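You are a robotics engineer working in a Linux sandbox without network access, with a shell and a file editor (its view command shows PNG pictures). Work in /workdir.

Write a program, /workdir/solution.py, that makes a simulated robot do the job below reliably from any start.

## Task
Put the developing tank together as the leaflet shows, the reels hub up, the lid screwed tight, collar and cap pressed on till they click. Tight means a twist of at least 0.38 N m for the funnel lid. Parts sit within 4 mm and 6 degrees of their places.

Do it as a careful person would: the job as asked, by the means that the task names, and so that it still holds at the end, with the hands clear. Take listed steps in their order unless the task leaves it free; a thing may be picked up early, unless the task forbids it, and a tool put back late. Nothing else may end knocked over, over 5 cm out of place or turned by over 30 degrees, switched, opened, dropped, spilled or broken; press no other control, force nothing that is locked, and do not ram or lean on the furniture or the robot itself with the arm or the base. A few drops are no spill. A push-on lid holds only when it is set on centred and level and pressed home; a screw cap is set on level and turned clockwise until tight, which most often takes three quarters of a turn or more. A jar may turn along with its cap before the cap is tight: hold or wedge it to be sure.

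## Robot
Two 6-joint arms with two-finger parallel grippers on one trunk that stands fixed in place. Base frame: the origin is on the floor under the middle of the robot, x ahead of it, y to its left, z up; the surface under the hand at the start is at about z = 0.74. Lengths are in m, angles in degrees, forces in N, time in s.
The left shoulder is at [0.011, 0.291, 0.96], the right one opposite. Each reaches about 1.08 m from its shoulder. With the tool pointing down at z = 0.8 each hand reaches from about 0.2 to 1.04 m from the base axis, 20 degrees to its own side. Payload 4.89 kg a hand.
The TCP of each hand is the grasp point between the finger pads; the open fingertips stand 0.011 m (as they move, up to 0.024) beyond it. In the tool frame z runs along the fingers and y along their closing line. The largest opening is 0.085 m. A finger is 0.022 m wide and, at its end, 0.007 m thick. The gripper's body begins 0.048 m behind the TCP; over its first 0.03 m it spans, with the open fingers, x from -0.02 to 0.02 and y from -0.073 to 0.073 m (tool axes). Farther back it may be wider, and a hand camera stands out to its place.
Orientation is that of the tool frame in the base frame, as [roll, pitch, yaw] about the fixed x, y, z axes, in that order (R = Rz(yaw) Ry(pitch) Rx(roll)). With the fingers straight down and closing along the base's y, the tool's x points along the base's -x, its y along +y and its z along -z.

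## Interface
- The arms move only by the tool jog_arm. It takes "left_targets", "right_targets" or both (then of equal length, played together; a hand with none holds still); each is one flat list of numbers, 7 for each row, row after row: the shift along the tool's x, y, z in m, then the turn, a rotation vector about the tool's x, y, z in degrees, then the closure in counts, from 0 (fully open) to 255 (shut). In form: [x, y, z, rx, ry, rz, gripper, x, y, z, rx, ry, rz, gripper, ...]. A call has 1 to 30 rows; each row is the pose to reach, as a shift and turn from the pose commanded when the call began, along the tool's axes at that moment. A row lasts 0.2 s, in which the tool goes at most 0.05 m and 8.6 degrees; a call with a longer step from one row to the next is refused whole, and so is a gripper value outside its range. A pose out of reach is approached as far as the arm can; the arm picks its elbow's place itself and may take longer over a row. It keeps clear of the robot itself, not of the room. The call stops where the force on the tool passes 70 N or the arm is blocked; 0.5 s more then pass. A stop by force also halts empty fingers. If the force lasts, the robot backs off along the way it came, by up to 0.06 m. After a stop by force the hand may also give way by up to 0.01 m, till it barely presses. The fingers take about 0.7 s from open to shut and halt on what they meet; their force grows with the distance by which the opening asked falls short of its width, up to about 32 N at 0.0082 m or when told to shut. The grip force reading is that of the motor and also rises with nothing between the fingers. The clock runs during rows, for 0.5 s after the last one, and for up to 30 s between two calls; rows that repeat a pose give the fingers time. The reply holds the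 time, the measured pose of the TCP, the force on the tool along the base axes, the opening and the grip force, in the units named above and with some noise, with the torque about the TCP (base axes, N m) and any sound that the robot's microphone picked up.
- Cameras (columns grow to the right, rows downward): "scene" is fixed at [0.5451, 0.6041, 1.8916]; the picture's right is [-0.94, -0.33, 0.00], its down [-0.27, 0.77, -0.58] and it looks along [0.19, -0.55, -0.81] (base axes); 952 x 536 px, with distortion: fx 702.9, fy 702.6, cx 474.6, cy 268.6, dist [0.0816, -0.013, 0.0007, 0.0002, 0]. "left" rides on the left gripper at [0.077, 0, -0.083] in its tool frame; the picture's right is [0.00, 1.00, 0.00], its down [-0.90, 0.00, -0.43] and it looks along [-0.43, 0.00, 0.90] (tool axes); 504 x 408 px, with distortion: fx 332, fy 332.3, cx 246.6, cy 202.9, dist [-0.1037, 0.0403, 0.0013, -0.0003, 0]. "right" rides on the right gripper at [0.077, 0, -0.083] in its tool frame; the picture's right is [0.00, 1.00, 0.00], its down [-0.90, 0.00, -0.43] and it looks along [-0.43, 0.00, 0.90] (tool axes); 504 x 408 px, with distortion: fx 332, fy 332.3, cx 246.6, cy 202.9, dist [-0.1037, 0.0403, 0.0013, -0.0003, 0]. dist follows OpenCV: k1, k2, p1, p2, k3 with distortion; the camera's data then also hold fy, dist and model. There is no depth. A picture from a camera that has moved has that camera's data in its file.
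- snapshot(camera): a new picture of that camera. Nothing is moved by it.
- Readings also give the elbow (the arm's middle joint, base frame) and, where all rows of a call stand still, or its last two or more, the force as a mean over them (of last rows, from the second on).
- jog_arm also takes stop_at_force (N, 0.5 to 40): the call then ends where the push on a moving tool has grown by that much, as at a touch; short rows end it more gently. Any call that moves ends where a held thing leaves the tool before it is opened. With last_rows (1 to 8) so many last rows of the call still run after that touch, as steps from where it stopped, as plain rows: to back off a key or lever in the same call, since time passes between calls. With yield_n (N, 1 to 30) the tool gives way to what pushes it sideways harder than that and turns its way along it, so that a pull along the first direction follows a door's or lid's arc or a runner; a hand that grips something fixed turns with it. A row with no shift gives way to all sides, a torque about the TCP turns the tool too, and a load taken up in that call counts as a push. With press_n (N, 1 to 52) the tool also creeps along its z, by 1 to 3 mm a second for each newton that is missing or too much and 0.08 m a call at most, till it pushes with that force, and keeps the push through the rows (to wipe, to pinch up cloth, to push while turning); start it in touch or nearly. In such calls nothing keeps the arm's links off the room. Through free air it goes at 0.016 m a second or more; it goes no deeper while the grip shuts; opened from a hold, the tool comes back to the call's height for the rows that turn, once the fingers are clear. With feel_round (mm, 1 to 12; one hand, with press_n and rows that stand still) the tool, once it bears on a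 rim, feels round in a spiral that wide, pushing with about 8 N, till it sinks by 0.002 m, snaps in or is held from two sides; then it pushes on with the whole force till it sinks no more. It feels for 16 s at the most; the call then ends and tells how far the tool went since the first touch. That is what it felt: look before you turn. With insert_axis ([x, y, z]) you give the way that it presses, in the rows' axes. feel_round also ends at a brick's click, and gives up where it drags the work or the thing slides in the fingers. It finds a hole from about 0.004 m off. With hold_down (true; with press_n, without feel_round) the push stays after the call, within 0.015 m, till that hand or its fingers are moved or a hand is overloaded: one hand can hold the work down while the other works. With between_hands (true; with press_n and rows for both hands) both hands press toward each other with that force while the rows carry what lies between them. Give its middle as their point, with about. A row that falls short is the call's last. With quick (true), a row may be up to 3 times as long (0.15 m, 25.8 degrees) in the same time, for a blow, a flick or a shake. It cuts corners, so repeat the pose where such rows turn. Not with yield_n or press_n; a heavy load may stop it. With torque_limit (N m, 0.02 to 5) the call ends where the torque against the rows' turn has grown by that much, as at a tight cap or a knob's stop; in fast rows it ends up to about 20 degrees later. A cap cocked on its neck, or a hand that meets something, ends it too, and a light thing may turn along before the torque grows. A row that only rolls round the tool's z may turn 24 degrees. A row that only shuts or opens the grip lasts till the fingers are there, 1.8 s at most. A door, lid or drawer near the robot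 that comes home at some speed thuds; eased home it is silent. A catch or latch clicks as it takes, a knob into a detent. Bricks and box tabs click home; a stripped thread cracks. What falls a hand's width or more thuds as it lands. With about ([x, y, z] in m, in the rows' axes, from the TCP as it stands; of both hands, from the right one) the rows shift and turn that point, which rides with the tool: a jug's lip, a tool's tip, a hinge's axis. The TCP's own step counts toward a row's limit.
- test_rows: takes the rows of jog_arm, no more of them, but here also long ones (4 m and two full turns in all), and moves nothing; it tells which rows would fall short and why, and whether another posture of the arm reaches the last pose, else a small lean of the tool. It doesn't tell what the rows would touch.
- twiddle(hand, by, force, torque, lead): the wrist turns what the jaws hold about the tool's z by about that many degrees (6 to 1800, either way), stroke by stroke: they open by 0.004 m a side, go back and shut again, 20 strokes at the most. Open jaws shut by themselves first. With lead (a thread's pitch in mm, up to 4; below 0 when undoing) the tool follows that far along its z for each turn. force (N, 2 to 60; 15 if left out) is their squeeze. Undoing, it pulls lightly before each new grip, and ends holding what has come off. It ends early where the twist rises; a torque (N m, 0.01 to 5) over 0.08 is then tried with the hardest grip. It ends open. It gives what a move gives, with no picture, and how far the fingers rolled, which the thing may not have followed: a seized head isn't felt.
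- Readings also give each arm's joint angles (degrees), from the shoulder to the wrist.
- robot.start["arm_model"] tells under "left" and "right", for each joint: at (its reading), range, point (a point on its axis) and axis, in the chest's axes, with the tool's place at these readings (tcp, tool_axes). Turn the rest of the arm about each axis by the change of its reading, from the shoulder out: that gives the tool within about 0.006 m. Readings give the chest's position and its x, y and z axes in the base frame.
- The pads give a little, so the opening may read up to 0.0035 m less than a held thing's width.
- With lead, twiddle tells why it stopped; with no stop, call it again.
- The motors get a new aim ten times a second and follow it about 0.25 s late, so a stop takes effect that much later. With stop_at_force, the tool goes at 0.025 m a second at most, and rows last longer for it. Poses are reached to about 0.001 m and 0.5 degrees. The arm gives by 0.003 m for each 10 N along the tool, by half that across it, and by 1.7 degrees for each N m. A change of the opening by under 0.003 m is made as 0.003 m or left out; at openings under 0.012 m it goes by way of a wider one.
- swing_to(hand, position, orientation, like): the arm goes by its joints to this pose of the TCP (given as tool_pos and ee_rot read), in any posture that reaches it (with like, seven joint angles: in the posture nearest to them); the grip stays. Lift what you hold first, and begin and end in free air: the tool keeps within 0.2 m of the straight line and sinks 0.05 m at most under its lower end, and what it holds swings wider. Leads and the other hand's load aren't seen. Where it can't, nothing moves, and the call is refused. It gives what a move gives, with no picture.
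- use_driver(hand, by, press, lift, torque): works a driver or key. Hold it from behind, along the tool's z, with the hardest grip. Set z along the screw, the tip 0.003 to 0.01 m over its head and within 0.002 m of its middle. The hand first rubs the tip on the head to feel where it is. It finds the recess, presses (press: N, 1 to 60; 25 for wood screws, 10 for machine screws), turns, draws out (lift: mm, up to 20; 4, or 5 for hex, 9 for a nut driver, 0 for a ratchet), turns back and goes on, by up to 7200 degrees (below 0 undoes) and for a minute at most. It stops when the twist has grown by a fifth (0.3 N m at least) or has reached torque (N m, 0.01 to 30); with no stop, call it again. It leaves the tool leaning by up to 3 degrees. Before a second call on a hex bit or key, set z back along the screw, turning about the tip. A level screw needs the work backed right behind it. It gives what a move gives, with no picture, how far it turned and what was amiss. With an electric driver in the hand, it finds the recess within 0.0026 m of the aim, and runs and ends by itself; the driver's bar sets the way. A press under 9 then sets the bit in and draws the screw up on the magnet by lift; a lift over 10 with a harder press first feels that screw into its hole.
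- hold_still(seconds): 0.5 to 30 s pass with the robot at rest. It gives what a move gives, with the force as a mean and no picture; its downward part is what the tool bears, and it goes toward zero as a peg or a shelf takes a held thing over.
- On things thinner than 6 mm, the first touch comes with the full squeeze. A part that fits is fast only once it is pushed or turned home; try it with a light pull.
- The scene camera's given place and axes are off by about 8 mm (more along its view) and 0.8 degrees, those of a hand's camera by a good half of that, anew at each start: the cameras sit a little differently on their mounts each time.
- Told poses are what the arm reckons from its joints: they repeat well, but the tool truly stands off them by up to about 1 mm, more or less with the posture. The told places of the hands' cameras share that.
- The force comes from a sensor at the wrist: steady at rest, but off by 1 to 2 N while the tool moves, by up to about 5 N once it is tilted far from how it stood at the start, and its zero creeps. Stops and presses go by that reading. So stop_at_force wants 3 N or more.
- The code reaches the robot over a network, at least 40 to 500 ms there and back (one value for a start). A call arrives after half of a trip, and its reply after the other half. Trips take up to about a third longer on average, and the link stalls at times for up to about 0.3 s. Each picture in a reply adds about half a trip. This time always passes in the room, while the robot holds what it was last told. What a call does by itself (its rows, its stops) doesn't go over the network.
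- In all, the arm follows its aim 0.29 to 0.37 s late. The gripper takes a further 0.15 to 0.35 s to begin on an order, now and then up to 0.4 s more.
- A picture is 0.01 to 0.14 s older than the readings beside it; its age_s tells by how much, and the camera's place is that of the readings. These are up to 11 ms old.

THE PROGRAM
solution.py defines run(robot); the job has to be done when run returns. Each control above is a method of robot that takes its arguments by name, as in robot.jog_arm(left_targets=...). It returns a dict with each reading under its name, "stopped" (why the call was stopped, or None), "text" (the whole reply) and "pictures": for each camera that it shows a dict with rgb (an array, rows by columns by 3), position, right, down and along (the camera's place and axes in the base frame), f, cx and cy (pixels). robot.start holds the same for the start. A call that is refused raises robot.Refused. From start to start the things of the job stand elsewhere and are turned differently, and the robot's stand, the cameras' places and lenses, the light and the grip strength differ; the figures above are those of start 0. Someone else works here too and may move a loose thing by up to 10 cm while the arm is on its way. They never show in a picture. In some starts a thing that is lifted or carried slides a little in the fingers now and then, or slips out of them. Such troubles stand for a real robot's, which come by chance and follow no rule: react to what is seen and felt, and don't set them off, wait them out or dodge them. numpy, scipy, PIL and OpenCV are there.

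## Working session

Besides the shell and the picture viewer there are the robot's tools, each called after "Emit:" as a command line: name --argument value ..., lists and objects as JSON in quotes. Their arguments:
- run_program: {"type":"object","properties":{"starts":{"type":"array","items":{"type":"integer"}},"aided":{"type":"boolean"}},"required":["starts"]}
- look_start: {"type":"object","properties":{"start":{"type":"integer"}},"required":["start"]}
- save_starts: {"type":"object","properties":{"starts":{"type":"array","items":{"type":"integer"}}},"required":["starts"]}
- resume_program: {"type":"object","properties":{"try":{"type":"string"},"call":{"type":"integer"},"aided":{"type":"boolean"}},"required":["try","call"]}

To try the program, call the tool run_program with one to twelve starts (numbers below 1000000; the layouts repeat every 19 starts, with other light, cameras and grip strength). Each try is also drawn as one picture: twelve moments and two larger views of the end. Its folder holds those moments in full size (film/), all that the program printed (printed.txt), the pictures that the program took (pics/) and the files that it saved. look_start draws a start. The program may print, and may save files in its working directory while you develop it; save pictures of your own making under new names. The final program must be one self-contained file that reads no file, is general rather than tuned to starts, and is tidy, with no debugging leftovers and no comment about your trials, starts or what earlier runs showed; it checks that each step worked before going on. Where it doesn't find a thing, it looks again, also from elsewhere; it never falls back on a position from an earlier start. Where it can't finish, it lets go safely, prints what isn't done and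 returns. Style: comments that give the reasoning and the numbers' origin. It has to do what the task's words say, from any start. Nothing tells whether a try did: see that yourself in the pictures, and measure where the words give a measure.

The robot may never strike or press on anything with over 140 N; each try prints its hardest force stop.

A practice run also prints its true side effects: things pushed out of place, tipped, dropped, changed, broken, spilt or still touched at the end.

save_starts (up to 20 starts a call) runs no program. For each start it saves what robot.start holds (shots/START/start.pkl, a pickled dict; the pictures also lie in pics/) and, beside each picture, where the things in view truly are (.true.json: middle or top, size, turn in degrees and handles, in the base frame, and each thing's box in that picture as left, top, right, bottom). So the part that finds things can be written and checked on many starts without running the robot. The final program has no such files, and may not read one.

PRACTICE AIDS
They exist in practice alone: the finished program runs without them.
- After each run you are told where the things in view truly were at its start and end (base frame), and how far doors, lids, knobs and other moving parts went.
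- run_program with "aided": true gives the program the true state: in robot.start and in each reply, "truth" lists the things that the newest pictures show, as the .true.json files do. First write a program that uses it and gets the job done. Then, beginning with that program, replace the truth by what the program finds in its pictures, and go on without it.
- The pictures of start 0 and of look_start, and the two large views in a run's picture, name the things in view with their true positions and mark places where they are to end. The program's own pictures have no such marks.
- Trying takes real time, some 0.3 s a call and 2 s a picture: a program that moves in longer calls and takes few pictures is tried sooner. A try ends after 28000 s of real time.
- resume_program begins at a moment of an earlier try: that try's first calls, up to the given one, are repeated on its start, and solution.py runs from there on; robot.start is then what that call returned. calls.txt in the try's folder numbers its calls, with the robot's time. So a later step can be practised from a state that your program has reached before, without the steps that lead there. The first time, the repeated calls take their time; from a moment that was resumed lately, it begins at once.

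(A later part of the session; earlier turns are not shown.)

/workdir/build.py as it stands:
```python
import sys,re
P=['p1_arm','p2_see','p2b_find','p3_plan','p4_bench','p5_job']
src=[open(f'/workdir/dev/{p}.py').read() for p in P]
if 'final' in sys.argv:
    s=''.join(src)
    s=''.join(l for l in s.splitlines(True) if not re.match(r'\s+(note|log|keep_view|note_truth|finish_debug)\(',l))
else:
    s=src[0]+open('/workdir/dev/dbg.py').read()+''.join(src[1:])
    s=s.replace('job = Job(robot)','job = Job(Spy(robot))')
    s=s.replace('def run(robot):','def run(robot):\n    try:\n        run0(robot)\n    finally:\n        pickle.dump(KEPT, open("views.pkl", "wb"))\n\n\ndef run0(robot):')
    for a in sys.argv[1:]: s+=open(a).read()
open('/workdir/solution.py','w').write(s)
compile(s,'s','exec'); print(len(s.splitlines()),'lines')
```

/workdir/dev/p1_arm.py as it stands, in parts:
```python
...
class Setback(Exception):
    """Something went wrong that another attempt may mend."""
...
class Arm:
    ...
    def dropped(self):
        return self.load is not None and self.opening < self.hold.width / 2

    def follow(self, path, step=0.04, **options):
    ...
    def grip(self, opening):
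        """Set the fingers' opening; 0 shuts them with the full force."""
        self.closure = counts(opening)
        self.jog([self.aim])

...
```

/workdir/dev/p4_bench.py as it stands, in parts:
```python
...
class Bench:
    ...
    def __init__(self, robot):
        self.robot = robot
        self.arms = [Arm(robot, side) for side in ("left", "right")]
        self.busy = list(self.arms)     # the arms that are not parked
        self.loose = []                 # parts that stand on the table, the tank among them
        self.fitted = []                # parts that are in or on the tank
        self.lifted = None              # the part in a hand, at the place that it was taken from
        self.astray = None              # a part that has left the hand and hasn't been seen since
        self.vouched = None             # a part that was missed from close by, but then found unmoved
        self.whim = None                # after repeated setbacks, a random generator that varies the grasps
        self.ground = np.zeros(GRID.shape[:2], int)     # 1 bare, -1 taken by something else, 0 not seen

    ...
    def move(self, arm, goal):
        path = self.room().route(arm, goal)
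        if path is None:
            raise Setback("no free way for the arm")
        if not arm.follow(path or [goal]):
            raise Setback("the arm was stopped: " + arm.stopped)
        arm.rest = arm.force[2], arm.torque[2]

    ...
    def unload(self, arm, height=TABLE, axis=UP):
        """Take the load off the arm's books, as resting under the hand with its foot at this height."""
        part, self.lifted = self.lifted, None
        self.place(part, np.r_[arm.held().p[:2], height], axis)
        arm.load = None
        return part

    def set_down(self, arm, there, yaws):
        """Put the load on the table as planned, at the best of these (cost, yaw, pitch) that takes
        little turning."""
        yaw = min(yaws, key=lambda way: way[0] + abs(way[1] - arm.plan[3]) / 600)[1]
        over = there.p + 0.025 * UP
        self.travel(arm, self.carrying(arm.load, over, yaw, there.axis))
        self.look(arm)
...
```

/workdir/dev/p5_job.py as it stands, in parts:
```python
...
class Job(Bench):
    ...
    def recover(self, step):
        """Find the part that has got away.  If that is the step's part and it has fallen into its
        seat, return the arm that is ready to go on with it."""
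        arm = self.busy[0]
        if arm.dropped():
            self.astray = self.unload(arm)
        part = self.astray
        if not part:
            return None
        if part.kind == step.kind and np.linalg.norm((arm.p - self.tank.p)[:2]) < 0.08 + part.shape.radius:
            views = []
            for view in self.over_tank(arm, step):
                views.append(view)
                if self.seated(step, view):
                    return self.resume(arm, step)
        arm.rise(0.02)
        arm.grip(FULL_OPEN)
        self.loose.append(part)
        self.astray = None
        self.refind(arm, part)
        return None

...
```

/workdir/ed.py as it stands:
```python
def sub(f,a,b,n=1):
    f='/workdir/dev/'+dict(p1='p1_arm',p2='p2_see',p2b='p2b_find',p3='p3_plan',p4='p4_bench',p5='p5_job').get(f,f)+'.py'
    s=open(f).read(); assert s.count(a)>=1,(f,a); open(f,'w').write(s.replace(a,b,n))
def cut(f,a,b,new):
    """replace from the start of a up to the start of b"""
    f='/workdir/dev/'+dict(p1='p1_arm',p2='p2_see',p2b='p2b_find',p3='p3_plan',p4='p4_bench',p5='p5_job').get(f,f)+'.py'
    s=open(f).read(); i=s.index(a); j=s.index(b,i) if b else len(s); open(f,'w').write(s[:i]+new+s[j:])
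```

```bash
cd /workdir; cat dev/p3_plan.py; cat dev/dbg.py; cat dev/sab.py; cat lg.sh sl.sh
```

```text
# -------------------------------------------------------------------------------- planning

class Grip:
    """How a part is held: the width that the fingers then read, the height of their tips over the
    part's foot, the opening to come with, and how far beside the part's axis they close.  A part
    that lies is gripped `along` its axis, and the tips' height counts from the table."""

    def __init__(self, width, tip, opening, aside=0.0, along=0.0):
        self.width, self.tip, self.opening, self.aside, self.along = width, tip, opening, aside, along

    def pose(self, part, yaw, pitch):
        """A leaning finger (22 mm wide) keeps its low corner at the tips' height, near the axis."""
        R, lean = tool_axes(yaw, pitch), abs(np.sin(np.radians(pitch)))
        corner = part.p + self.tip * part.axis
        if not part.upright():
            corner = np.r_[(part.p + self.along * part.axis)[:2], TABLE + self.tip]
        tips = corner + UP * (0.011 - 0.008 * lean) * lean - 0.008 * lean * np.sign(pitch) * R[:, 0]
        return pose(tips - tip_length(self.width) * R[:, 2] + self.aside * R[:, 1], yaw, pitch)

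    def hover(self, part, yaw, pitch):
        """The pose to look from and to come from: the tips 35 mm short of the part's top."""
        return self.pose(part, yaw, pitch) - np.r_[self.depth(part) * tool_axes(yaw, pitch)[:, 2], 0, 0]

    def depth(self, part):
        return (part.shape.height if part.upright() else 0.024) - self.tip + 0.035


GRIPS = {
    "tank": Grip(0.005, 0.120, 0.03, aside=0.0504),     # by its wall
    "column": Grip(0.025, 0.108, 0.05),
    "reel": Grip(0.034, 0.0435, 0.06),                  # by its hub, just over the flange
    "collar": Grip(0.0365, 0.002, 0.06),
    "lid": Grip(0.0477, 0.018, 0.075),                  # by its neck
    "rod": Grip(0.019, 0.051, 0.045),                   # by its head
    "cap": Grip(0.056, 0.003, 0.085),
}
# To stand a toppled part up it is taken near its top; the other grips only serve to move it.
LYING_GRIPS = {"column": [Grip(0.025, 0.002, 0.05, along=0.12), Grip(0.025, 0.006, 0.04, along=0.08),
                          Grip(0.025, 0.01, 0.04, along=0.04)],
               "rod": [Grip(0.019, 0.002, 0.045, along=0.056), Grip(0.011, 0.002, 0.025, along=0.025)]}
CLOSED_TANK_GRIP = Grip(0.0477, 0.15, 0.075)            # by the lid's neck

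# Balls (x, y, z, radius; tool axes) round the gripper's body, the wrist and the camera.
HAND = np.array([(0, 0, -0.09, 0.042), (0, 0, -0.13, 0.045), (0, 0, -0.18, 0.05), (0, 0, -0.24, 0.065),
                 (0.08, 0, -0.097, 0.033), (0.05, 0, -0.13, 0.03)])
CLUTTER_TOP = TABLE + 0.033     # what isn't a part is taken to be as high as the rod's holder


def finger_balls(opening):
    y, tip = opening / 2, tip_length(opening)
    return np.array([(0, side * out, z, radius) for side in (1, -1) for out, z, radius in
                     ((y + 0.002, tip - 0.01, 0.012), (y + 0.005, tip - 0.03, 0.013),
                      (y + 0.012, tip - 0.055, 0.02), (0.035 + y / 3, -0.063, 0.025))])


def gap_to_columns(balls, columns):
    """The least gap between balls (x, y, z, radius) and upright cylinders (x, y, radius, top)."""
    if not len(columns):
        return 1.0
    flat = np.linalg.norm(balls[:, None, :2] - columns[:, :2], axis=2) - columns[:, 2]
    return (np.hypot(np.maximum(flat, 0), np.maximum(balls[:, 2:3] - columns[:, 3], 0)) - balls[:, 3:]).min()


def columns_of(parts):
    return np.array([column for part in parts for column in part.columns()]).reshape(-1, 4)


def hanging(load, q):
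    """How far a load's lowest point lies under the TCP at a pose."""
    return -load.moved(np.zeros(3), tool_axes(q[3], q[4])).lowest()


def cell(xy):
    index = np.clip(np.round((xy - GRID[0, 0]) / PITCH).astype(int), 0, np.array(GRID.shape[:2]) - 1)
    return index[..., 0], index[..., 1]


def distance_to(mask):
    return PITCH * cv2.distanceTransform((~mask).astype(np.uint8), cv2.DIST_L2, 5)


class Room:
    """The obstacles as they are known now.  target is the part to be gripped or set down: only
    the fingers may come near it."""

    def __init__(self, parts, ground, target=None, whim=None):
        self.whim = whim
        self.columns = columns_of([p for p in parts if p is not target])
        self.target = columns_of([target] if target else [])
        self.clutter, self.ground = distance_to(ground < 0), ground
        # The leaflet leans back behind the parts; nothing of the arm goes farther out than they do.
        self.back = max([1.03] + [p.p[0] + p.shape.radius for p in parts if p is target])

    def gap(self, arm, q, opening, load=None):
        """The least gap between the arm at a pose, with what it holds, and anything else."""
        R = tool_axes(q[3], q[4])
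        fingers, hand = (np.c_[q[:3] + b[:, :3] @ R.T, b[:, 3]] for b in (finger_balls(opening), HAND))
        elbow, end, wrist, _ = arm.links(q)[0]
        forearm = [(*(end + share * (elbow - end)), 0.06) for share in (0, 0.2, 0.4, 0.7)]
        body = np.vstack([hand, (*wrist, 0.065), forearm])
        balls = np.vstack([fingers, body])
        over_clutter = np.hypot(self.clutter[cell(balls[:, :2])], np.maximum(balls[:, 2] - CLUTTER_TOP, 0))
        behind = self.back + 0.45 * (balls[:, 2] - TABLE) - balls[:, 0]
        gaps = [gap_to_columns(balls, self.columns), gap_to_columns(body, self.target),
                (np.minimum(over_clutter, behind) - balls[:, 3]).min(), (body[:, 2] - body[:, 3]).min() - TABLE]
        if load:
            held = load.moved(q[:3], R)
            for x, y, radius, _ in held.columns()[::1 if held.upright() else 3]:
                gaps.append(gap_to_columns(np.array([[x, y, held.lowest(), 0]]), self.columns + [0, 0, radius, 0]))
                gaps.append(max(self.clutter[cell(np.array([x, y]))] - radius, held.lowest() - CLUTTER_TOP))
        return min(gaps)

    def grasps(self, arm, part, grip, pitches):
        """The ways (cost, yaw, pitch) in which an arm can grip or set down a part, best first:
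        little lean, then up to 25 mm of room."""
        heading = np.degrees(np.arctan2(part.axis[1], part.axis[0]))
        ways = []
        for pitch in pitches:
            for yaw in np.arange(-210, 211, 15) if part.upright() else heading + np.arange(-360, 361, 180):
                poses = grip.pose(part, yaw, pitch), grip.hover(part, yaw, pitch)
                if all(arm.reaches(q) for q in (*poses, poses[0] + [0, 0, 0.03, 0, 0])):
                    gap = min(self.gap(arm, q, grip.opening) for q in poses)
                    if gap > 0.003:
                        cost = abs(pitch) / 50 - 30 * min(gap, 0.025) + abs(yaw) / 2000
                        cost += 0.3 * (pitch > 0 and not part.upright())    # the camera would see it end on
                        ways.append((cost + (self.whim.uniform(0, 0.5) if self.whim else 0), yaw, pitch))
        return sorted(ways)

    def clearance(self):
        """How far each place on the table is from anything that isn't bare table."""
        gap = distance_to(self.ground <= 0) + 0.01
        for x, y, radius, _ in self.columns:
            gap = np.minimum(gap, np.linalg.norm(GRID - (x, y), axis=2) - radius)
        return gap

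    def hazard(self, shape):
        """How bad each place is for a part to fall on: 0.05 in the open, 0.3 where it would graze
        something, and up to 4 beyond.  A part that topples needs 30 mm more, and it may bounce and
        roll off the table from its own length and 80 mm away."""
        spare = self.clearance() - shape.girth - (0.03 if shape.lying else 0)
        hazard = 0.05 + np.clip(0.5 - spare / 0.06, 0, 2) ** 2
        if shape.lying:
            inland = distance_to(cv2.blur((self.ground > 0).astype(np.float32), (31, 31)) < 0.5)
            hazard += 2 * np.clip(1 - inland / (shape.height + 0.08), 0, 1) ** 2
        return hazard

    def bend(self, arm, start, goal, rising=False):
        """The corner of the way across.  A load is carried round other things rather than over them.
        With rising, it stays low up to the corner, where a fall does little harm, and is raised there."""
        ends, corners = np.array([start[:2], goal[:2]]), GRID[::6, ::6].reshape(-1, 2)
        if not arm.load or np.linalg.norm(ends[1] - ends[0]) < 0.05:
            return start if rising else (start + goal) / 2
        reach = 0.84 if rising else max(0.8, *np.linalg.norm(ends - arm.base[:2], axis=1))
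        corners = np.vstack([ends[0], ends.mean(0), corners[np.linalg.norm(corners - arm.base[:2], axis=1) < reach]])
        legs = corners - ends[:, None]
        passed = cell(ends[:, None] + np.linspace(0, 1, 30)[:, None, None, None] * legs)
        lengths, hazard = np.linalg.norm(legs, axis=2), self.hazard(arm.load.shape)[passed]
        harm = lengths * hazard.mean(0)
        if rising:
            clearance = self.clearance()[passed][:, 0]
            blocked = clearance.min(0) < np.minimum(arm.load.shape.girth + 0.02, clearance[0] - 0.002)
            harm[0] = 0.15 * harm[0] + 0.12 * hazard[-1, 0] + blocked
        best = np.argmin(harm.sum(0))
        return np.r_[corners[best], (start + (goal - start) * lengths[0, best] / lengths[:, best].sum())[2:]]

    def route(self, arm, goal):
        """A path that goes up, across and down, as low as leaves 15 mm of room on the way across.
        Where a pose is out of reach, it is drawn in towards the arm's base."""
        start = arm.plan
        opening = max(arm.opening, FULL_OPEN * (1 - arm.closure / 255))
        ends = [min(self.gap(arm, q, opening, arm.load), 0.004) - 0.001 for q in (start, goal)]
        if ends[1] < -0.006:
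            return None
        # Empty fingers stay over the low parts (66 mm), wherever these may be; a load, which might
        # fall, stays close to the table.
        least = 0.015 + max(hanging(arm.load, q) for q in (start, goal)) if arm.load else 0.11
        far = np.linalg.norm(goal[:2] - start[:2]) > 0.02 or np.abs(goal[3:] - start[3:]).max() > 5
        across = [start, self.bend(arm, start, goal), goal]
        for height in np.arange(max(start[2], goal[2], TABLE + least if far else 0), 1.2, 0.015):
            corners = [start, *(pose((*q[:2], height), *q[3:]) for q in across), goal]
            legs = [[self.within_reach(arm, q) for q in between(a, b, 0.02, 3.7)] for a, b in zip(corners, corners[1:])]
            gaps = [min([self.gap(arm, q, opening, arm.load) for q in leg], default=1) for leg in legs]
            if gaps[0] >= ends[0] and min(gaps[1:3]) >= (0.015 if far else min(ends)) and gaps[3] >= ends[1]:
                return [q for leg in legs for q in (leg[::-2][::-1])]
        return None

    @staticmethod
    def within_reach(arm, q):
        inward = np.r_[0.003 * unit((arm.base - q[:3]) * [1, 1, 0]), 0, 0]
        while arm.links(q)[1] > 0.992:
            q = q + inward
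        return q

    def spots(self, radius):
        """Places on bare table where something of this radius would be at least 20 mm from
        anything else, with that gap."""
        places, gap = GRID[::3, ::3], self.clearance()[::3, ::3] - radius
        good = (gap > 0.02) & (places[..., 0] + radius < 1.0)
        return places[good], gap[good]

import pickle
np.set_printoptions(precision=2, suppress=True, linewidth=200)
LOG = open('log.txt', 'a', buffering=1)
KEPT, TRUTH, CALLS, SEEN = [], [], [0], {}
def note(*a): print(*a, file=LOG)
def log(a, o):
    note('    #%d' % CALLS[0], a.side[0], '%.4f %.4f %.4f %.1f %.1f' % tuple(a.pose), 'F', a.force, 'T', a.torque, 'op', a.opening, o or '', short(a.stopped or ''), a.heard)
class Spy:
    def __init__(s, robot): s.r = robot; s.start = robot.start; s.Refused = robot.Refused
    def __getattr__(s, name):
        def call(**k):
            r = getattr(s.r, name)(**k); CALLS[0] += 1
            if name == 'snapshot':
                s.pic = r['pictures'][k['camera']]; TRUTH[:] = r.get('truth') or []
                for t in TRUTH:
                    n = t['name'].split()[-1]; c = np.array(t['centre']); old = SEEN.setdefault(n, [])
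                    if old and min(np.linalg.norm(c - o) for o in old) > .004 and (t['foot_top_z'][0] < .7425 or t['tilt'] > 5) and (n != 'reel' or len(old) > 1): note('  MOVED', n, c.tolist(), 'tilt', t['tilt'], 'from', min(old, key=lambda o: np.linalg.norm(c - o)).tolist())
                    old.append(c)
            return r
        return call
def keep_view(view, arm):
    KEPT.append(dict(side=arm.side, pic=arm.robot.pic, p=arm.p, R=arm.R, opening=arm.opening, truth=list(TRUTH), mount=arm.mount.copy(), call=CALLS[0],
                     at=arm.camera_at, axes=arm.camera_axes, load=arm.load and (arm.load.kind, arm.load.p, arm.load.axis)))
    note('    view', len(KEPT) - 1, '#%d' % CALLS[0])
def truth_error(part):
    c = part.p + part.axis * (part.shape.height + .002) / 2
    t = [t for t in TRUTH if t['name'].split()[-1] == part.kind]
    if not t: return ''
    t = min(t, key=lambda t: np.linalg.norm(t['centre'] - c))
    return 'ERR %s tilt %s' % ((c - t['centre']) * 1e3, t['tilt'])
def note_truth():
    T = [t for t in TRUTH if t['name'].split()[-1] == 'tank']
    if T: note('  truth', [(t['name'].split()[-1], list(((np.array(t['centre']) - T[0]['centre'])[:2] * 1e3).round().astype(int).tolist()), t['foot_top_z'][0], t['tilt']) for t in TRUTH if np.linalg.norm((np.array(t['centre']) - T[0]['centre'])[:2]) < .04])
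def finish_debug(job):
    pickle.dump(KEPT, open('views.pkl', 'wb')); np.save('ground.npy', job.ground)
def short(t): return t.replace('stopped in ', '').replace('the force on the tool changed by as much as was asked', 'touch').split('; the commanded')[0][:150]


# ---- development only: lets go of the load at a random row of each step's first carry
MODE = 'any'
_plain = Spy.__getattr__
_S = dict(rng=None, n=None, step=None, job=None, phase='')
def _sab(s, name):
    call = _plain(s, name)
    if name != 'jog_arm' or not _S['job']: return call
    def jog(**k):
        job = _S['job']; key = [x for x in k if x.endswith('_targets')][0]; arm = job.arms[key[0] == 'r']
        live = arm.load and _S['n'] is not None and (MODE == 'any' or _S['phase'] == 'tank') and 'press_n' not in k
        rows = np.array(k[key]).reshape(-1, 7)
        if not live: return call(**k)
        if _S['n'] >= len(rows):
            _S['n'] -= len(rows); return call(**k)
        n, _S['n'] = _S['n'], None
        rows = rows[:n + 3].copy(); rows[n:, 6] = counts(min(arm.hold.width + (0.012 if arm.hold.width < .05 else .02), FULL_OPEN))
        k[key] = [float(v) for r in rows for v in (*r[:6], int(r[6]))]
        r0 = call(**k); s.hold_still(seconds=0.5)
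        near = job.tank is not None and np.linalg.norm((np.array(r0[arm.side + '_tool_pos']) - job.tank.p)[:2]) < .1 and 'stop_at_force' in k
        r = call(**{key: [0, 0, -0.02 * near, 0, 0, 0, int(rows[-1, 6]), 0, 0, -0.03 * near, 0, 0, 0, int(rows[-1, 6])]})
        r = call(**{key: [0, 0, 0, 0, 0, 0, 255]})
        s.hold_still(seconds=1.5)
        for cam in ('scene', arm.side):
            s.snapshot(camera=cam)
            T = [t for t in TRUTH if t['name'].split()[-1] == arm.load.kind]
            if T: break
        note('SAB', arm.load.kind, 'row', n, 'of', len(rows), 'hand', r0[arm.side + '_tool_pos'], 'tank', job.tank and job.tank.p, '->', [(t['centre'], t['foot_top_z'], t['tilt']) for t in T])
        r = dict(r); r['stopped'] = 'sabotage'; r[arm.side + '_opening'] = 0.0
        return r
    return jog
Spy.__getattr__ = _sab
_do, _aim = Job.do, Job.aim_at_tank
def _do2(self, step):
    if _S['rng'] is None: _S['rng'] = np.random.default_rng(int(abs(self.robot.start['pictures']['scene']['f']) * 1e4))
    _S.update(job=self, phase='', n=int(_S['rng'].integers(0, 26 if MODE == 'any' else 9)))
    _do(self, step)
def _aim2(self, arm, step):
    q = _aim(self, arm, step); _S['phase'] = 'tank'; return q
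Job.do, Job.aim_at_tank = _do2, _aim2
#!/bin/bash
# lg.sh run [from-pattern] [n] [all]
f=runs/$1/log.txt; grep -v "^    view " $f | awk -v p="${2:-STEP}" '$0~p{f=1} f' | { if [ -z "$4" ]; then grep -v -E "^    #.*op [0-9.]+ (\{'stop_at_force': 5.0\})? *(snap)? *$"; else cat; fi; } | sed -e "s/{'stop_at_force': \([0-9.]*\)}/saf\1/" -e 's/  */ /g' | cut -c1-200 | head -${3:-200}
#!/bin/bash
# sl.sh runprefix : sabotage outcomes and setbacks
for d in runs/$1*; do echo "== ${d#runs/}"; grep -E "^(SAB|SETBACK|relay|refound|perched)" $d/log.txt | grep -v "SETBACK.*slipped" | sed -e 's/  */ /g' -e 's/row //' | cut -c1-190; done
```

```bash
cd /workdir; cat dev/p2_see.py dev/p2b_find.py
```

```text
# ------------------------------------------------------------------------------ the parts

class Shape:
    """A part as a stack of tubes (outer radius, inner radius, foot, top) on one axis.
    colour names the picture channel in which it stands out from the table; rings are further
    round edges (radius, height, channel, +1 if the channel is higher inside, -1 if outside,
    0 for a thin line).  discs (radius, height) are level faces that are filled with the colour.
    lying is for a part that can topple: the height of its foot's middle then, and its axis's slope."""

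    def __init__(self, tubes, colour, discs, rings=(), outline=None, fins=(), lying=None):
        self.tubes = np.array(tubes, float)
        self.colour, self.rings = colour, rings
        self.outline = self.tubes if outline is None else np.array(outline, float)
        self.radius, self.height = self.tubes[:, 0].max(), self.tubes[:, 3].max()
        self.discs, self.lying = discs, lying
        self.bulk = [(outer, top + 0.002) for outer, _, _, top in tubes] + list(fins)
        self.girth = max(radius for radius, _ in self.bulk)


# The sizes are those of the edges as the cameras see them, so below any chamfer.  The tank's
# glossy wall mirrors the table near its foot, where its outline is therefore left out.
SHAPES = {
    "tank": Shape([(0.0519, 0.049, 0, 0.1433), (0.0519, 0, 0, 0.004)], "dark", [(0.052, 0.143), (0.052, 0.03)],
                  outline=[(0.0519, 0, 0.06, 0.1433)], fins=[(0.077, 0.125)]),
    "column": Shape([(0.0278, 0, 0.001, 0.004), (0.0123, 0, 0, 0.131)], "dark", [(0.028, 0.003), (0.012, 0.1)],
                    [(0.0085, 0.134, "deep", 1)], lying=(0.0278, -0.117)),
    "reel": Shape([(0.046, 0.013, 0, 0.003), (0.042, 0.013, 0, 0.04), (0.046, 0.013, 0.038, 0.0414),
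                   (0.017, 0.013, 0, 0.053)], "slits", [(0.044, 0.0415)],
                  [(0.013, 0.053, "deep", 1)] + [(r, 0.0415, "deep", 0) for r in (0.023, 0.029, 0.035, 0.041)],
                  outline=[]),
    "collar": Shape([(0.0187, 0.0133, 0, 0.0124)], "yellow", [(0.019, 0.008)]),
    "lid": Shape([(0.0563, 0, 0, 0.0145), (0.024, 0.0203, 0, 0.0437)], "red", [(0.056, 0.01)],
                 [(0.0203, 0.044, "dark", 1)]),
    "rod": Shape([(0.0054, 0, 0.001, 0.045), (0.0096, 0, 0.045, 0.0645)], "grey", [(0.0096, 0.063)],
                 lying=(0.0054, 0.09)),
    "cap": Shape([(0.028, 0, 0, 0.0127)], "dark", [(0.028, 0.008)]),
}


class Part:
    """Where a part is believed to be: the middle of its foot, and its axis."""

    def __init__(self, kind, p, axis=UP):
        self.kind, self.shape = kind, SHAPES[kind]
        self.p, self.axis = np.array(p, float), np.array(axis, float)

    def moved(self, p, R):
        """A copy, turned by R and then shifted by p."""
        return Part(self.kind, p + R @ self.p, R @ self.axis)

    def upright(self):
        return self.axis[2] > 0.9

    def lowest(self):
        outer, _, foot, top = self.shape.tubes.T
        return self.p[2] + (np.minimum(foot * self.axis[2], top * self.axis[2]) - outer * np.linalg.norm(self.axis[:2])).min()

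    def columns(self):
        """Upright cylinders (x, y, radius, top) that enclose the part."""
        if self.upright():
            return [(*self.p[:2], radius, self.p[2] + top) for radius, top in self.shape.bulk]
        return [(x, y, radius, z + radius) for radius, top in self.shape.bulk
                for x, y, z in self.p + np.outer(np.arange(0, top, 0.008), self.axis)]

    def frame(self):
        x = unit(np.cross([0.0, 1.0, 0.0] if abs(self.axis[1]) < 0.9 else UP, self.axis))
        return np.column_stack([x, np.cross(self.axis, x), self.axis])

    def blocks(self, points, eye, first=1e-4, shrink=0.0003):
        """Which sight lines from the points to the eye pass through this part.  With first
        below 0 the lines go on behind the points."""
        F = self.frame()
        a, d = (points - self.p) @ F, (eye - points) @ F
        dz = np.where(np.abs(d[:, 2]) < 1e-9, 1e-9, d[:, 2])
        nearest = -(a[:, :2] * d[:, :2]).sum(1) / np.maximum((d[:, :2] ** 2).sum(1), 1e-12)
        hit = np.zeros(len(points), bool)
        for outer, inner, foot, top in self.shape.tubes:
            t = np.sort([(foot + shrink - a[:, 2]) / dz, (top - shrink - a[:, 2]) / dz], axis=0)
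            t0, t1 = np.maximum(t[0], first), np.minimum(t[1], 1.0)
            r0, r1, least = (np.linalg.norm(a[:, :2] + d[:, :2] * s[:, None], axis=1)
                             for s in (t0, t1, np.clip(nearest, t0, t1)))
            hit |= (t0 < t1) & (least < outer - shrink) & (np.maximum(r0, r1) > inner + shrink * (inner > 0))
        return hit


# ---------------------------------------------------------------------------- the pictures

def finger_boxes(opening):
    """Boxes (half width in x, from y, to y, from z, to z) round one finger's pad, its carrier and
    its links, in the tool's axes."""
    y, tip = opening / 2, tip_length(opening)
    return [(0.011, y, y + 0.0075, tip - 0.038, tip),
            (0.007, y, y + 0.014, tip - 0.045, tip - 0.008),
            (0.014, y - 0.002, y + 0.02, tip - 0.075, tip - 0.040),
            (0.014, y + 0.004, y + 0.04, tip - 0.085, tip - 0.048)]


class View:
    """A hand camera's picture.  mount is that camera's correction (turn, shift in its own axes),
    shared by all its views and refined in place."""

    def __init__(self, picture, arm):
        self.mount, self.opening, self.tool_p, self.tool_R = arm.mount, arm.opening, arm.p, arm.R
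        self.told_p, self.told_R = arm.p + arm.R @ arm.camera_at, arm.R @ arm.camera_axes
        self.focal = np.array([picture["f"], picture.get("fy", picture["f"])])
        self.middle = np.array([picture["cx"], picture["cy"]])
        self.dist = np.array(picture.get("dist", np.zeros(5)), float)
        rgb = cv2.GaussianBlur(picture["rgb"].astype(np.float32), (0, 0), 0.7)
        self.size = np.array(rgb.shape[1::-1])
        # The table is the brightest large thing in every view: it serves as the white card.
        grey = rgb.mean(2)
        rgb /= np.median(rgb[grey >= np.percentile(grey, 75)], axis=0)
        self.rgb, grey = rgb, rgb.mean(2)
        red, green, blue = np.moveaxis(rgb, 2, 0)
        light = grey + 0.05
        # Each channel is scaled so that a clear edge in it is a step of about 1 or more.
        self.channels = {"dark": -grey / 0.25, "deep": -np.log(light) / 0.26,
                         "red": (red - green) / 0.2, "yellow": (green - blue) / 0.2,
                         "grey": (blue - 2 * red) / 0.15, "blue": (blue - red) / light / 0.06 - red / 0.25}
        slits = cv2.morphologyEx(grey, cv2.MORPH_BLACKHAT, np.ones((5, 5), np.uint8))
        # How surely a pixel has each part's colour, from 0 to 1.
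        tints = {"dark": (0.5 - rgb.max(2)) / 0.2, "red": ((red - green) / light - 0.4) / 0.3,
                 "yellow": ((green - blue) / light - 0.35) / 0.2,
                 "grey": np.minimum.reduce([((blue - red) / light - 0.01) / 0.04, (0.85 - grey) / 0.1, (grey - 0.2) / 0.1]),
                 "slits": (cv2.GaussianBlur(slits, (0, 0), 2.0) - 0.008) / 0.02}
        self.tints = {name: np.clip(tint, 0, 1) for name, tint in tints.items()}
        # Bare table is light, plain and without colour; shadows dim it to about 0.6.
        colour = np.ptp(rgb, axis=2) / light
        self.bare = ((grey > 0.55) & (colour < 0.12) & (self.tints["slits"] < 0.5)).astype(np.float32)
        self.taken = ((grey < 0.4) | (colour > 0.2)).astype(np.float32)
        self.free = self.unmasked()

    def camera(self, mount=None):
        mount = self.mount if mount is None else mount
        return self.told_p + self.told_R @ mount[3:], self.told_R @ turn(mount[:3])

    def project(self, points, mount=None):
        eye, R = self.camera(mount)
        c = (points - eye) @ R
        x, y = np.moveaxis(c[..., :2] / np.maximum(c[..., 2:], 1e-3), -1, 0)
        k1, k2, p1, p2, k3 = self.dist
        rr = np.minimum(x * x + y * y, 2.0)
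        k = 1 + rr * (k1 + rr * (k2 + rr * k3))
        return self.middle + self.focal * np.stack([x * k + 2 * p1 * x * y + p2 * (rr + 2 * x * x),
                                                    y * k + 2 * p2 * x * y + p1 * (rr + 2 * y * y)], -1)

    def shows(self, part):
        uv = self.project(part.p + part.axis * part.shape.height / 2)
        return bool((uv > -20).all() and (uv < self.size + 20).all())

    def paint(self, mask, points, value):
        hull = cv2.convexHull(np.clip(self.project(points), -3000, 3000).astype(np.int32))
        cv2.fillConvexPoly(mask, hull, value)

    def unmasked(self):
        """1 where the hand's own fingers don't stand in the picture.  The margin allows for the
        camera's mount: 20 pixels before it is calibrated, 5 after."""
        mask = np.ones(self.size[::-1], np.uint8)
        for half, y0, y1, z0, z1 in finger_boxes(self.opening):
            for side in (1, -1):
                box = np.array([(x, side * y, z) for x in (-half, half) for y in (y0, y1) for z in (z0, z1)])
                self.paint(mask, self.tool_p + box @ self.tool_R.T, 0)
        margin = 5 if self.mount.any() else 20
        return cv2.erode(mask, cv2.getStructuringElement(cv2.MORPH_ELLIPSE, (2 * margin + 1,) * 2)).astype(np.float32)

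    def uncovered(self, parts):
        """Like free, but also without these parts."""
        mask, ring = self.free.copy(), np.linspace(0, 2 * np.pi, 24, endpoint=False)
        for part in parts:
            for radius, top in part.shape.bulk:
                local = [((radius + 0.004) * np.cos(a), (radius + 0.004) * np.sin(a), z) for a in ring for z in (0, top)]
                self.paint(mask, part.p + np.array(local) @ part.frame().T, 0)
        return mask


def sample(image, uv):
    """Values of an image at any array of pixel places; 0 outside it."""
    flat = uv.reshape(-1, uv.shape[-2], 2).astype(np.float32)
    return cv2.remap(image, flat, None, cv2.INTER_LINEAR).reshape(uv.shape[:-1])


class Edges:
    """The points of a part's outline and rings that a view can show, with their pixels and the
    outward normals in the picture."""

    def __init__(self, part, view, others=(), count=72, rings=None, outline=True):
        eye, F, shape = view.camera()[0], part.frame(), part.shape
        angle = (np.arange(count) + 0.5) * 2 * np.pi / count
        out = np.column_stack([np.cos(angle), np.sin(angle), np.zeros(count)])
        along = np.cross(UP, out)
        # A rod that lies is hemmed by a shadow as dark as itself; only its bluish hue tells them apart.
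        colour = "blue" if shape.colour == "grey" and not part.upright() else shape.colour
        rows = []       # points, tangents, outward, channel, sign, whether an outline
        for outer, inner, foot, top in shape.outline if outline else ():
            for z in (foot, top):
                rows.append((outer * out + z * UP, along, out, colour, 1, True))
                if inner:
                    rows.append((inner * out + z * UP, along, out, colour, -1, True))
            e = (eye - part.p) @ F
            if np.hypot(e[0], e[1]) > outer:
                lean = np.hypot(e[0], e[1]) / np.linalg.norm(e)
                n = int(np.clip(count * lean * (top - foot) / (2 * np.pi * shape.radius), 1, count / 2))
                for a in np.arctan2(e[1], e[0]) + np.array([1, -1]) * np.arccos(outer / np.hypot(e[0], e[1])):
                    side = np.tile([np.cos(a), np.sin(a), 0.0], (n, 1))
                    heights = foot + (top - foot) * (np.arange(n) + 0.5) / n
                    rows.append((outer * side + np.outer(heights, UP), np.tile(UP, (n, 1)), side, colour, 1, True))
        for radius, z, channel, sign in shape.rings if rings is None else rings:
            rows.append((radius * out + z * UP, along, out, channel, sign, False))
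        local, tangent, outward = (np.concatenate([r[i] for r in rows]) for i in range(3))
        channel, sign, rim = (np.concatenate([[r[i]] * len(r[0]) for r in rows]) for i in range(3, 6))
        points = part.p + local @ F.T
        keep = ~part.blocks(points, eye)
        keep &= ~(rim & part.blocks(points, eye, first=-2.0))
        self.total = max(keep.sum(), 1)
        for other in others:
            keep &= ~other.blocks(points, eye)
            if other.shape.colour == "dark" and shape.colour in ("dark", "grey"):
                keep &= ~(rim & other.blocks(points, eye, first=-2.0))      # no contrast against it
        points = points[keep]
        self.local, self.channel, self.sign = local[keep], channel[keep], sign[keep]
        self.uv = view.project(points)
        t = unit(view.project(points + 1e-4 * tangent[keep] @ F.T) - self.uv)
        normal = np.column_stack([t[:, 1], -t[:, 0]])
        away = view.project(points + 1e-4 * outward[keep] @ F.T) - self.uv
        self.normal = normal * np.where((normal * away).sum(1) < 0, -1, 1)[:, None]
        self.per_metre = view.focal[0] / np.linalg.norm(eye - part.p - part.axis * shape.height / 2)
        self.grain = max(1.0, 0.0006 * self.per_metre)      # a pixel, or the 0.6 mm to which the shapes are true

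    def response(self, view, uv, width):
        """How clearly each edge shows at the pixels uv (..., points, 2), judged from the picture
        width pixels to either side, and whether the picture shows these places at all."""
        value = np.zeros(uv.shape[:-1], np.float32)
        for name in np.unique(self.channel):
            image = view.channels[name]
            edge, line = (self.channel == name) & (self.sign != 0), (self.channel == name) & (self.sign == 0)
            if edge.any():
                at, step = uv[..., edge, :], width * self.normal[edge]
                value[..., edge] = self.sign[edge] * (sample(image, at - step) - sample(image, at + step))
            if line.any():
                # The reels' slits are 1.5 mm wide.
                at, step = uv[..., line, :], max(1.5, 0.0018 * self.per_metre) * self.normal[line]
                value[..., line] = 2 * sample(image, at) - sample(image, at - step) - sample(image, at + step)
        inside = ((uv >= width + 2) & (uv < view.size - width - 3)).all(-1)
        return value, inside & (sample(view.free, uv) > 0.99)

    def match(self, view, slide):
        """The shift, of up to so many pixels, at which the edges show best, and how well they
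        show there on average, from 0 to 1."""
        pace = max(1.0, slide / 20)
        shifts = np.mgrid[-slide:slide + 0.1:pace, -slide:slide + 0.1:pace].reshape(2, -1).T
        value, valid = self.response(view, self.uv + shifts[:, None], max(1.5, pace, self.grain))
        scores = (np.tanh(value) * valid).sum(1)
        best = scores.argmax()
        return shifts[best], scores[best] / max(valid[best].sum(), 0.25 * self.total)


class Sighting:
    """A part's edges as found in one view.  The model is first slid over the picture by up to
    `slide` pixels; then each point takes the best edge within `window` grains along its normal."""

    def __init__(self, part, view, others=(), slide=0, window=3.0, **features):
        self.part, self.view = part, view
        edges = Edges(part, view, others, **features)
        uv, self.grain = edges.uv, edges.grain
        self.shown = self.share = 0.0
        self.local, self.uv, self.normal = np.zeros((0, 3)), np.zeros((0, 2)), np.zeros((0, 2))
        if len(uv) < 8:
            return
        if slide:
            uv = uv + edges.match(view, slide)[0]
        steps = self.grain * np.arange(-window - 0.5, window + 0.6, 0.5)
        value, valid = edges.response(view, uv + steps[:, None, None] * edges.normal, self.grain)
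        valid = valid.all(0)
        best, each = np.argmax(value[1:-1], axis=0) + 1, np.arange(len(uv))
        before, peak, after = value[best - 1, each], value[best, each], value[best + 1, each]
        found = valid & (peak > 0.3) & (peak >= before) & (peak >= after)
        offset = steps[best] + 0.25 * self.grain * (before - after) / np.minimum(before - 2 * peak + after, -1e-6)
        self.local, self.normal = edges.local[found], edges.normal[found]
        self.uv = (uv + offset[:, None] * edges.normal)[found]
        self.shown = valid.sum() / edges.total
        self.share = found.sum() / max(valid.sum(), 1)

    def misses(self, part=None, mount=None):
        """Grains by which the found edges lie off the model."""
        part = part or self.part
        off = self.view.project(part.p + self.local @ part.frame().T, mount) - self.uv
        return (off * self.normal).sum(1) / self.grain

    def quality(self):
        """The share of the visible edges that were found within a grain of the model."""
        return self.share * np.mean(np.abs(self.misses()) < 1.0) if len(self.uv) else 0.0


# ----------------------------------------------------------------------- fitting and finding

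LEVEL = np.eye(3)[:2]
PITCH = 0.004
GRID = np.stack(np.meshgrid(np.arange(0.56, 1.22, PITCH), np.arange(-0.66, 0.66, PITCH), indexing="ij"), -1)


def grid_at(z):
    return np.dstack([GRID, np.full(GRID.shape[:2], z)])


def adjust(part, sightings, shifts=LEVEL, turns=()):
    """Shift the part along these directions, and turn it about these axes through its top, till
    the model meets the edges found.  Edges over half a grain off count less and less."""
    if sum(len(s.uv) for s in sightings) < 8:
        return
    top, axis, n = part.p + part.shape.height * part.axis, part.axis, len(shifts)

    def misses(x):
        part.axis = turn(x[n:] @ np.array(turns) * 20) @ axis if len(turns) else axis
        part.p = top + x[:n] @ np.array(shifts) - part.shape.height * part.axis
        return np.concatenate([s.misses(part) for s in sightings] + [x / 0.01])

    misses(least_squares(misses, np.zeros(n + len(turns)), loss="cauchy", f_scale=0.5, x_scale=1e-3).x)


def sight(part, view, others=(), within=0.004, shifts=LEVEL, turns=(), **features):
    """Fit a copy of the part to one view, from up to `within` metres off.  One that lies on the
    table may point another way, too."""
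    trial = Part(part.kind, part.p, part.axis)
    turns = [UP] if shifts is LEVEL and not part.upright() else turns
    pixels = within * view.focal[0] / np.linalg.norm(view.camera()[0] - part.p - part.shape.height * part.axis)
    for slide, window in ((pixels, 3.0), (0, 2.0)):
        seen = Sighting(trial, view, others, slide, window, **features)
        adjust(trial, [seen], shifts, turns)
    return seen


def confirm(part, views, others, within):
    """The sightings that bear out a part at about this place, and their weight less that of the
    views which should show it and don't.  A true part has some 70 % of its edges in place, the
    best chance match about 35 %.  A camera not yet calibrated may be off in height, too."""
    seen = [sight(part, v, others, within, LEVEL if v.mount.any() else np.eye(3)) for v in views if v.shows(part)]
    good = [s for s in seen if s.shown > 0.25 and s.quality() > 0.5]
    return good, sum(s.shown * (s.quality() - 0.5) * (1.0 if s in good else 0.3) for s in seen)


def disc(radius):
    reach = int(np.ceil(radius / PITCH))
    cells = np.clip(radius / PITCH + 0.5 - np.hypot(*np.mgrid[-reach:reach + 1, -reach:reach + 1]), 0, 1)
    return cells.astype(np.float32)


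def round_cells(radius):
    return (disc(radius) > 0.5).astype(np.uint8)


def footprints(shape, axis):
    """Level patches (cells round the foot's middle, height) that a part fills when seen from
    above: its discs or, if it lies, its side view."""
    if axis[2] > 0.9:
        return [(np.pad(disc(radius - 0.001), 4), z) for radius, z in shape.discs]
    reach = int((shape.height + 0.02) / PITCH)
    x, y = PITCH * np.mgrid[-reach:reach + 1, -reach:reach + 1]
    along, beside = x * axis[0] + y * axis[1], np.abs(y * axis[0] - x * axis[1])
    cells = np.any([(beside < outer) & (along > foot) & (along < top) for outer, _, foot, top in shape.tubes], axis=0)
    return [(cells.astype(np.float32), shape.lying[0] + shape.lying[1] * shape.height / 2)]


def likely_places(shape, views, slack, foot, axes):
    """Score every place on the table for each of these axes.  Each picture is laid onto the
    heights of the part's footprints, which must be filled with its colour, while a band round them
    is largely free of it.  slack allows for cameras that disagree."""
    laid = []
    for view in views:
        places = [view.project(grid_at(foot + z)) for _, z in footprints(shape, axes[0])]
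        laid.append([(sample(view.tints[shape.colour] * view.free, uv), sample(view.free, uv)) for uv in places])
    scores = []
    for axis in axes:
        patches = [(inner, cv2.dilate(inner, round_cells(0.014)) - cv2.dilate(inner, round_cells(0.004)))
                   for inner, _ in footprints(shape, axis)]
        total, weight = np.zeros(GRID.shape[:2]), np.full(GRID.shape[:2], 0.5)
        for layers in laid:
            fills, shown = [], []
            for (coloured, free), kernels in zip(layers, patches):
                seen = [cv2.filter2D(free, -1, k / k.sum()) for k in kernels]
                fill, beside = (cv2.filter2D(coloured, -1, k / k.sum()) / (share + 0.05) for k, share in zip(kernels, seen))
                fills.append(fill - 0.7 * beside)
                shown.append(seen[0])
            seen = np.clip(2 * np.min(shown, axis=0) - 0.7, 0, 1)
            total += cv2.dilate(np.clip(np.min(fills, axis=0), 0, 1) * seen, round_cells(slack))
            weight += seen
        scores.append(cv2.GaussianBlur(total / weight, (0, 0), 1.0))
    return np.array(scores)


def find(kind, views, others, slack=0.002, foot=TABLE, lying=False):
    """The part of this kind that the views bear out best, with its sightings and their weight, or
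    None.  The other parts' places are left out."""
    shape, axes, lift = SHAPES[kind], [UP], 0.0
    if lying:
        lift, slope = shape.lying
        axes = [unit(np.array([np.cos(a), np.sin(a), slope])) for a in np.radians(np.arange(0, 360, 5))]
    score = likely_places(shape, views, slack, foot, axes)
    for x, y, radius, _ in [column for other in others for column in other.columns()[:1]] if foot == TABLE else ():
        score[:, np.linalg.norm(GRID - (x, y), axis=2) < 0.8 * (radius + shape.radius * (not lying))] = 0
    best, least, floor = None, 0.1, max(0.08, 0.3 * score.max())
    for _ in range(6):
        if score.max() < floor:
            break
        way, *index = np.unravel_index(score.argmax(), score.shape)
        place = GRID[tuple(index)]
        score[:, np.linalg.norm(GRID - place, axis=2) < 0.01 + shape.radius / 2] = 0
        part = Part(kind, [*place, foot + lift], axes[way])
        good, weight = confirm(part, views, others, 2 * slack + 0.005)
        if good and weight > least:
            part.p[:2] = np.median([s.part.p[:2] for s in good], axis=0)
            adjust(part, good, turns=[UP] if lying else ())
            best, least = (part, good, weight), weight
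    return best


def calibrate(found, mounts):
    """Solve for the cameras' mounts and the parts' places together (found: parts with their
    sightings).  The mounts are known to about 0.6 degrees and 5 mm."""
    def misses(x):
        for mount, value in zip(mounts, x.reshape(-1)[:6 * len(mounts)].reshape(-1, 6)):
            mount[:] = value
        for (part, _), place in zip(found, x[6 * len(mounts):].reshape(-1, 2)):
            part.p[:2] = place
        prior = [mount / np.repeat([0.01, 0.005], 3) for mount in mounts]
        return np.concatenate([s.misses(part) for part, seen in found for s in seen] + prior)

    start = np.concatenate(list(mounts) + [part.p[:2] for part, _ in found])
    misses(least_squares(misses, start, loss="soft_l1", f_scale=0.5, x_scale=1e-3, max_nfev=20).x)
```

```bash
cd /workdir; ls runs | tail -8; grep -n "STEP\|SETBACK" runs/025_start28/log.txt | head -20; awk '/STEP reel/{c++} c==2' runs/025_start28/log.txt | grep -v "^    view" | head -40 | cut -c1-220
```

```text
024_start29
024_start30
024_start31
024_start32
025_start25
025_start27
025_start28
025_start30
23:STEP column
50:STEP reel
75:STEP reel
97:SETBACK the reel caught on the way in
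114:SETBACK the arm was stopped: stopped in row 2 (left hand): the force on the tool passed its limit at 101 N (the readings are from after the stop); the commanded pose is now the measured one
126:SETBACK the tank wasn't seen where it had been
134:SETBACK the arm was stopped: stopped in row 3 (left hand): the force on the tool passed its limit at 89 N (the readings are from after the stop); the commanded pose is now the measured one
142:SETBACK the arm was stopped: stopped in row 1 (left hand): the force on the tool passed its limit at 90 N (the readings are from after the stop); the commanded pose is now the measured one
148:SETBACK the arm was stopped: stopped in row 1 (left hand): the force on the tool passed its limit at 89 N (the readings are from after the stop); the commanded pose is now the measured one
154:SETBACK the arm was stopped: stopped in row 1 (left hand): the force on the tool passed its limit at 70 N (the readings are from after the stop); the commanded pose is now the measured one
160:SETBACK the arm was stopped: stopped in row 1 (left hand): the force on the tool passed its limit at 85 N (the readings are from after the stop); the commanded pose is now the measured one
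166:SETBACK the arm was stopped: stopped in row 1 (left hand): the force on the tool passed its limit at 79 N (the readings are from after the stop); the commanded pose is now the measured one
172:SETBACK the arm was stopped: stopped in row 1 (left hand): the force on the tool passed its limit at 88 N (the readings are from after the stop); the commanded pose is now the measured one
178:SETBACK the arm was stopped: stopped in row 1 (left hand): the force on the tool passed its limit at 88 N (the readings are from after the stop); the commanded pose is now the measured one
184:SETBACK the arm was stopped: stopped in row 1 (left hand): the force on the tool passed its limit at 87 N (the readings are from after the stop); the commanded pose is now the measured one
190:SETBACK the arm was stopped: stopped in row 1 (left hand): the force on the tool passed its limit at 85 N (the readings are from after the stop); the commanded pose is now the measured one
196:SETBACK the arm was stopped: stopped in row 1 (left hand): the force on the tool passed its limit at 88 N (the readings are from after the stop); the commanded pose is now the measured one
202:SETBACK the arm was stopped: stopped in row 1 (left hand): the force on the tool passed its limit at 87 N (the readings are from after the stop); the commanded pose is now the measured one
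208:SETBACK the arm was stopped: stopped in row 1 (left hand): the force on the tool passed its limit at 85 N (the readings are from after the stop); the commanded pose is now the measured one
STEP reel
    #51 l 0.7244 0.4788 0.8518 0.1 -0.0 F [0.  0.3 0.6] T [-0.05 -0.01  0.01] op 0.06   
spot reel [0.86 0.86 0.  ] 1.0 0.9 ERR [ 0.37 -0.92  0.5 ] tilt 0
    #53 l 0.7256 0.4795 0.8074 0.2 0.1 F [-0.4 -0.8  0.6] T [ 0.13 -0.06  0.  ] op 0.06 {'stop_at_force': 5.0}  
    #54 l 0.7256 0.4796 0.8075 0.2 -0.0 F [-0.4 -0.2  0.6] T [ 0.07  0.   -0.01] op 0.0324   
gripped reel 0.0324 [-0.    0.17  0.  ] 0.61 0.87 ERR [ 0.37 -0.11  0.5 ] tilt 0
    #56 l 0.7260 0.4798 0.8277 0.2 0.1 F [-0.5  0.2 -0.9] T [-0.03 -0.08  0.  ] op 0.0324   
    #57 l 0.8617 0.3116 0.9952 34.9 -0.1 F [-0.5 -0.5 -0.3] T [ 0.07 -0.1   0.  ] op 0.0324   
load reel 0.0324 [-0.19  0.01  7.27] tilt 0.2 0.66 0.86 was ERR [0.19 0.13 7.2 ] tilt 0
   now ERR [ 0.26  0.17 -0.07] tilt 0
spot tank [-0.38  0.7   0.  ] 0.71 0.76 ERR [ 0.1   0.42 -0.35] tilt 0
column top [ 0.08 -0.16  0.  ] [-0.66 -0.9   4.  ] 1.0 1.0
    #59 l 0.8768 0.2113 0.9736 34.9 -0.0 F [ 0.   0.1 -0.3] T [-0.01  0.03  0.01] op 0.0324   
    #60 l 0.8772 0.2113 0.8847 34.9 -0.2 F [-0.3 -0.4  1.2] T [ 0.07 -0.07  0.02] op 0.0248 {'stop_at_force': 4.0} row 14 (left hand): touch 
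lowered reel 0.0698 0.065 [-0.3 -0.4  1.2]
load reel 0.0248 [-2.93 -0.03  8.79] tilt 3.1 0.58 0.48 was ERR [0.55 1.03 8.43] tilt 0
   now ERR [0.55 1.03 8.43] tilt 0
    #62 l 0.8763 0.2107 0.9775 34.9 -0.3 F [-0.5 -0.5 -1.9] T [ 0.07 -0.09 -0.01] op 0.0248   
SETBACK the reel caught on the way in
    #63 l 0.8353 0.3047 1.0026 49.8 -0.2 F [ 0.2 -1.4 -1.9] T [ 0.18 -0.01 -0.01] op 0.0248   
  MOVED tank [0.837, 0.303, 0.813] tilt 0 from [0.878, 0.212, 0.813]
load reel 0.0248 [-1.04  0.02  9.33] tilt 1.1 0.64 0.57 was ERR [-0.36  1.34  8.32] tilt 0
   now ERR [-0.05  1.71 -1.01] tilt 0
spot tank [0. 0. 0.] 0.8 0.0 ERR [ 41.1  -90.58  -0.35] tilt 0
    #65 l 0.8778 0.2131 1.0602 49.8 -0.2 F [-0.5 -0.5 -1.5] T [ 0.07 -0.08  0.02] op 0.0248   
load reel 0.0248 [-1.31 -0.   -0.57] tilt 1.4 0.62 0.53 was ERR [-0.47  1.04 -0.41] tilt 0
   now ERR [-0.06  1.53  0.13] tilt 0
    #67 l 0.8032 0.4557 0.8761 45.1 -1.7 F [-6.1 -1.  52.4] T [-0.02  0.21  0.01] op 0.0248   
  MOVED column [0.801, 0.455, 0.807] tilt 0 from [0.836, 0.305, 0.929]
load reel 0.0248 [ 6.22 -0.   -0.2 ] tilt -6.7 0.65 0.57 was ERR [ 2.48  0.92 -5.  ] tilt 1
   now ERR [ 0.37 -1.2  -4.75] tilt 1
    #69 l 0.8039 0.4572 0.8767 45.1 -1.0 F [-1.  -0.1  5.3] T [ 0.04 -0.05  0.01] op 0.0248  row 2 (left hand): the force on the tool passed its limit at 101 N (the readings are from after the stop) 
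SETBACK the arm was stopped: stopped in row 2 (left hand): the force on the tool passed its limit at 101 N (the readings are from after the stop); the commanded pose is now the measured one
    #70 l 0.8593 0.3105 1.0082 35.0 4.1 F [ 0.3  0.1 -1.4] T [0.08 0.03 0.  ] op 0.0248   
  MOVED tank [0.825, 0.227, 0.813] tilt 0 from [0.878, 0.212, 0.813]
load reel 0.0248 [2.51 0.   0.23] tilt -2.7 0.65 0.54 was ERR [ 0.8   0.2  -4.63] tilt 4
   now ERR [-0.18 -0.49 -5.06] tilt 4
spot column [-8.23  4.4   0.  ] 0.34 0.29 ERR [   7.21  -97.09 -128.5 ] tilt 4
    #72 l 0.8779 0.2126 1.0601 35.0 4.1 F [-0.3 -0.5 -1.5] T [ 0.05 -0.04 -0.01] op 0.0248   
load reel 0.0248 [-0.3  -0.   -0.01] tilt 0.3 0.65 0.55 was ERR [ 0.08 -0.91 -4.16] tilt 4
```

```bash
cd /workdir; cat > /tmp/e.py <<'EOF'
from ed import *
sub('p1','''        return self.load is not None and self.opening < self.hold.width / 2
''','''        """The pads give by up to 3.5 mm; fingers that have shut farther hold nothing, or something else."""
        return self.load is not None and self.opening < max(self.hold.width / 2, self.hold.width - 0.005)
''')
sub('p4','''        self.whim = None  ''','''        self.knocks = 0                 # how often a move through what was taken for free air was stopped
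        self.whim = None  ''')
sub('p4','''            raise Setback("the arm was stopped: " + arm.stopped)
''','''            self.knocks += 1
            raise (Setback if self.knocks < 3 else GiveUp)("the arm was stopped: " + arm.stopped)
''')
sub('p4','''        arm.load = None
        return part
''','''        arm.load = None
        return part

    def lose(self, arm):
        """Write off a load that has slipped out, and free whatever the fingers have shut on instead."""
        self.astray = self.unload(arm)
        if arm.opening > 0.004:
            arm.grip(arm.opening + 0.012)
''')
sub('p5','''        if arm.dropped():
            self.astray = self.unload(arm)
''','''        if arm.dropped():
            self.lose(arm)
''')
sub('p5','''                    if arm.dropped():
                        self.unload(arm)
                    if arm.load and attempt < 2:''','''                    if arm.dropped():
                        self.lose(arm)
                    if arm.load and attempt < 2 and self.knocks < 3:''')
EOF
python3 /tmp/e.py 2>&1 || (cp /tmp/e.py ./_e.py; python3 _e.py; rm _e.py); python3 build.py; grep -h "^gripped" runs/02[45]*/log.txt | awk '{print $2,$3}' | sort | uniq -c
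```

```text
1564 lines
      1 cap 0.0552
      3 cap 0.0555
      2 cap 0.0556
      4 cap 0.0557
      1 cap 0.0559
      1 cap 0.0561
      2 collar 0.0364
      1 collar 0.0366
      1 collar 0.0369
      3 collar 0.0372
      1 collar 0.0373
      2 collar 0.0375
      2 collar 0.0376
      1 collar 0.0377
      3 collar 0.038
      1 collar 0.0381
      1 column 0.0239
      1 column 0.0241
      4 column 0.0244
      3 column 0.0245
      5 column 0.0247
      6 column 0.0248
      3 column 0.0249
      2 lid 0.0472
      1 lid 0.0473
      1 lid 0.0474
      5 lid 0.0475
      5 lid 0.0476
      2 lid 0.0477
      1 lid 0.0479
      3 lid 0.0481
      3 reel 0.0323
      3 reel 0.0324
      2 reel 0.0325
      1 reel 0.0327
      1 reel 0.0328
      5 reel 0.0331
      3 reel 0.0333
      2 reel 0.0334
      2 reel 0.0335
      9 reel 0.0336
      1 reel 0.0339
      4 reel 0.034
      3 reel 0.0341
      5 rod 0.0186
      4 rod 0.0187
      6 rod 0.0188
      6 rod 0.0189
      1 tank 0.0051
      1 tank 0.0052
      1 tank 0.0053
      1 tank 0.0055
```

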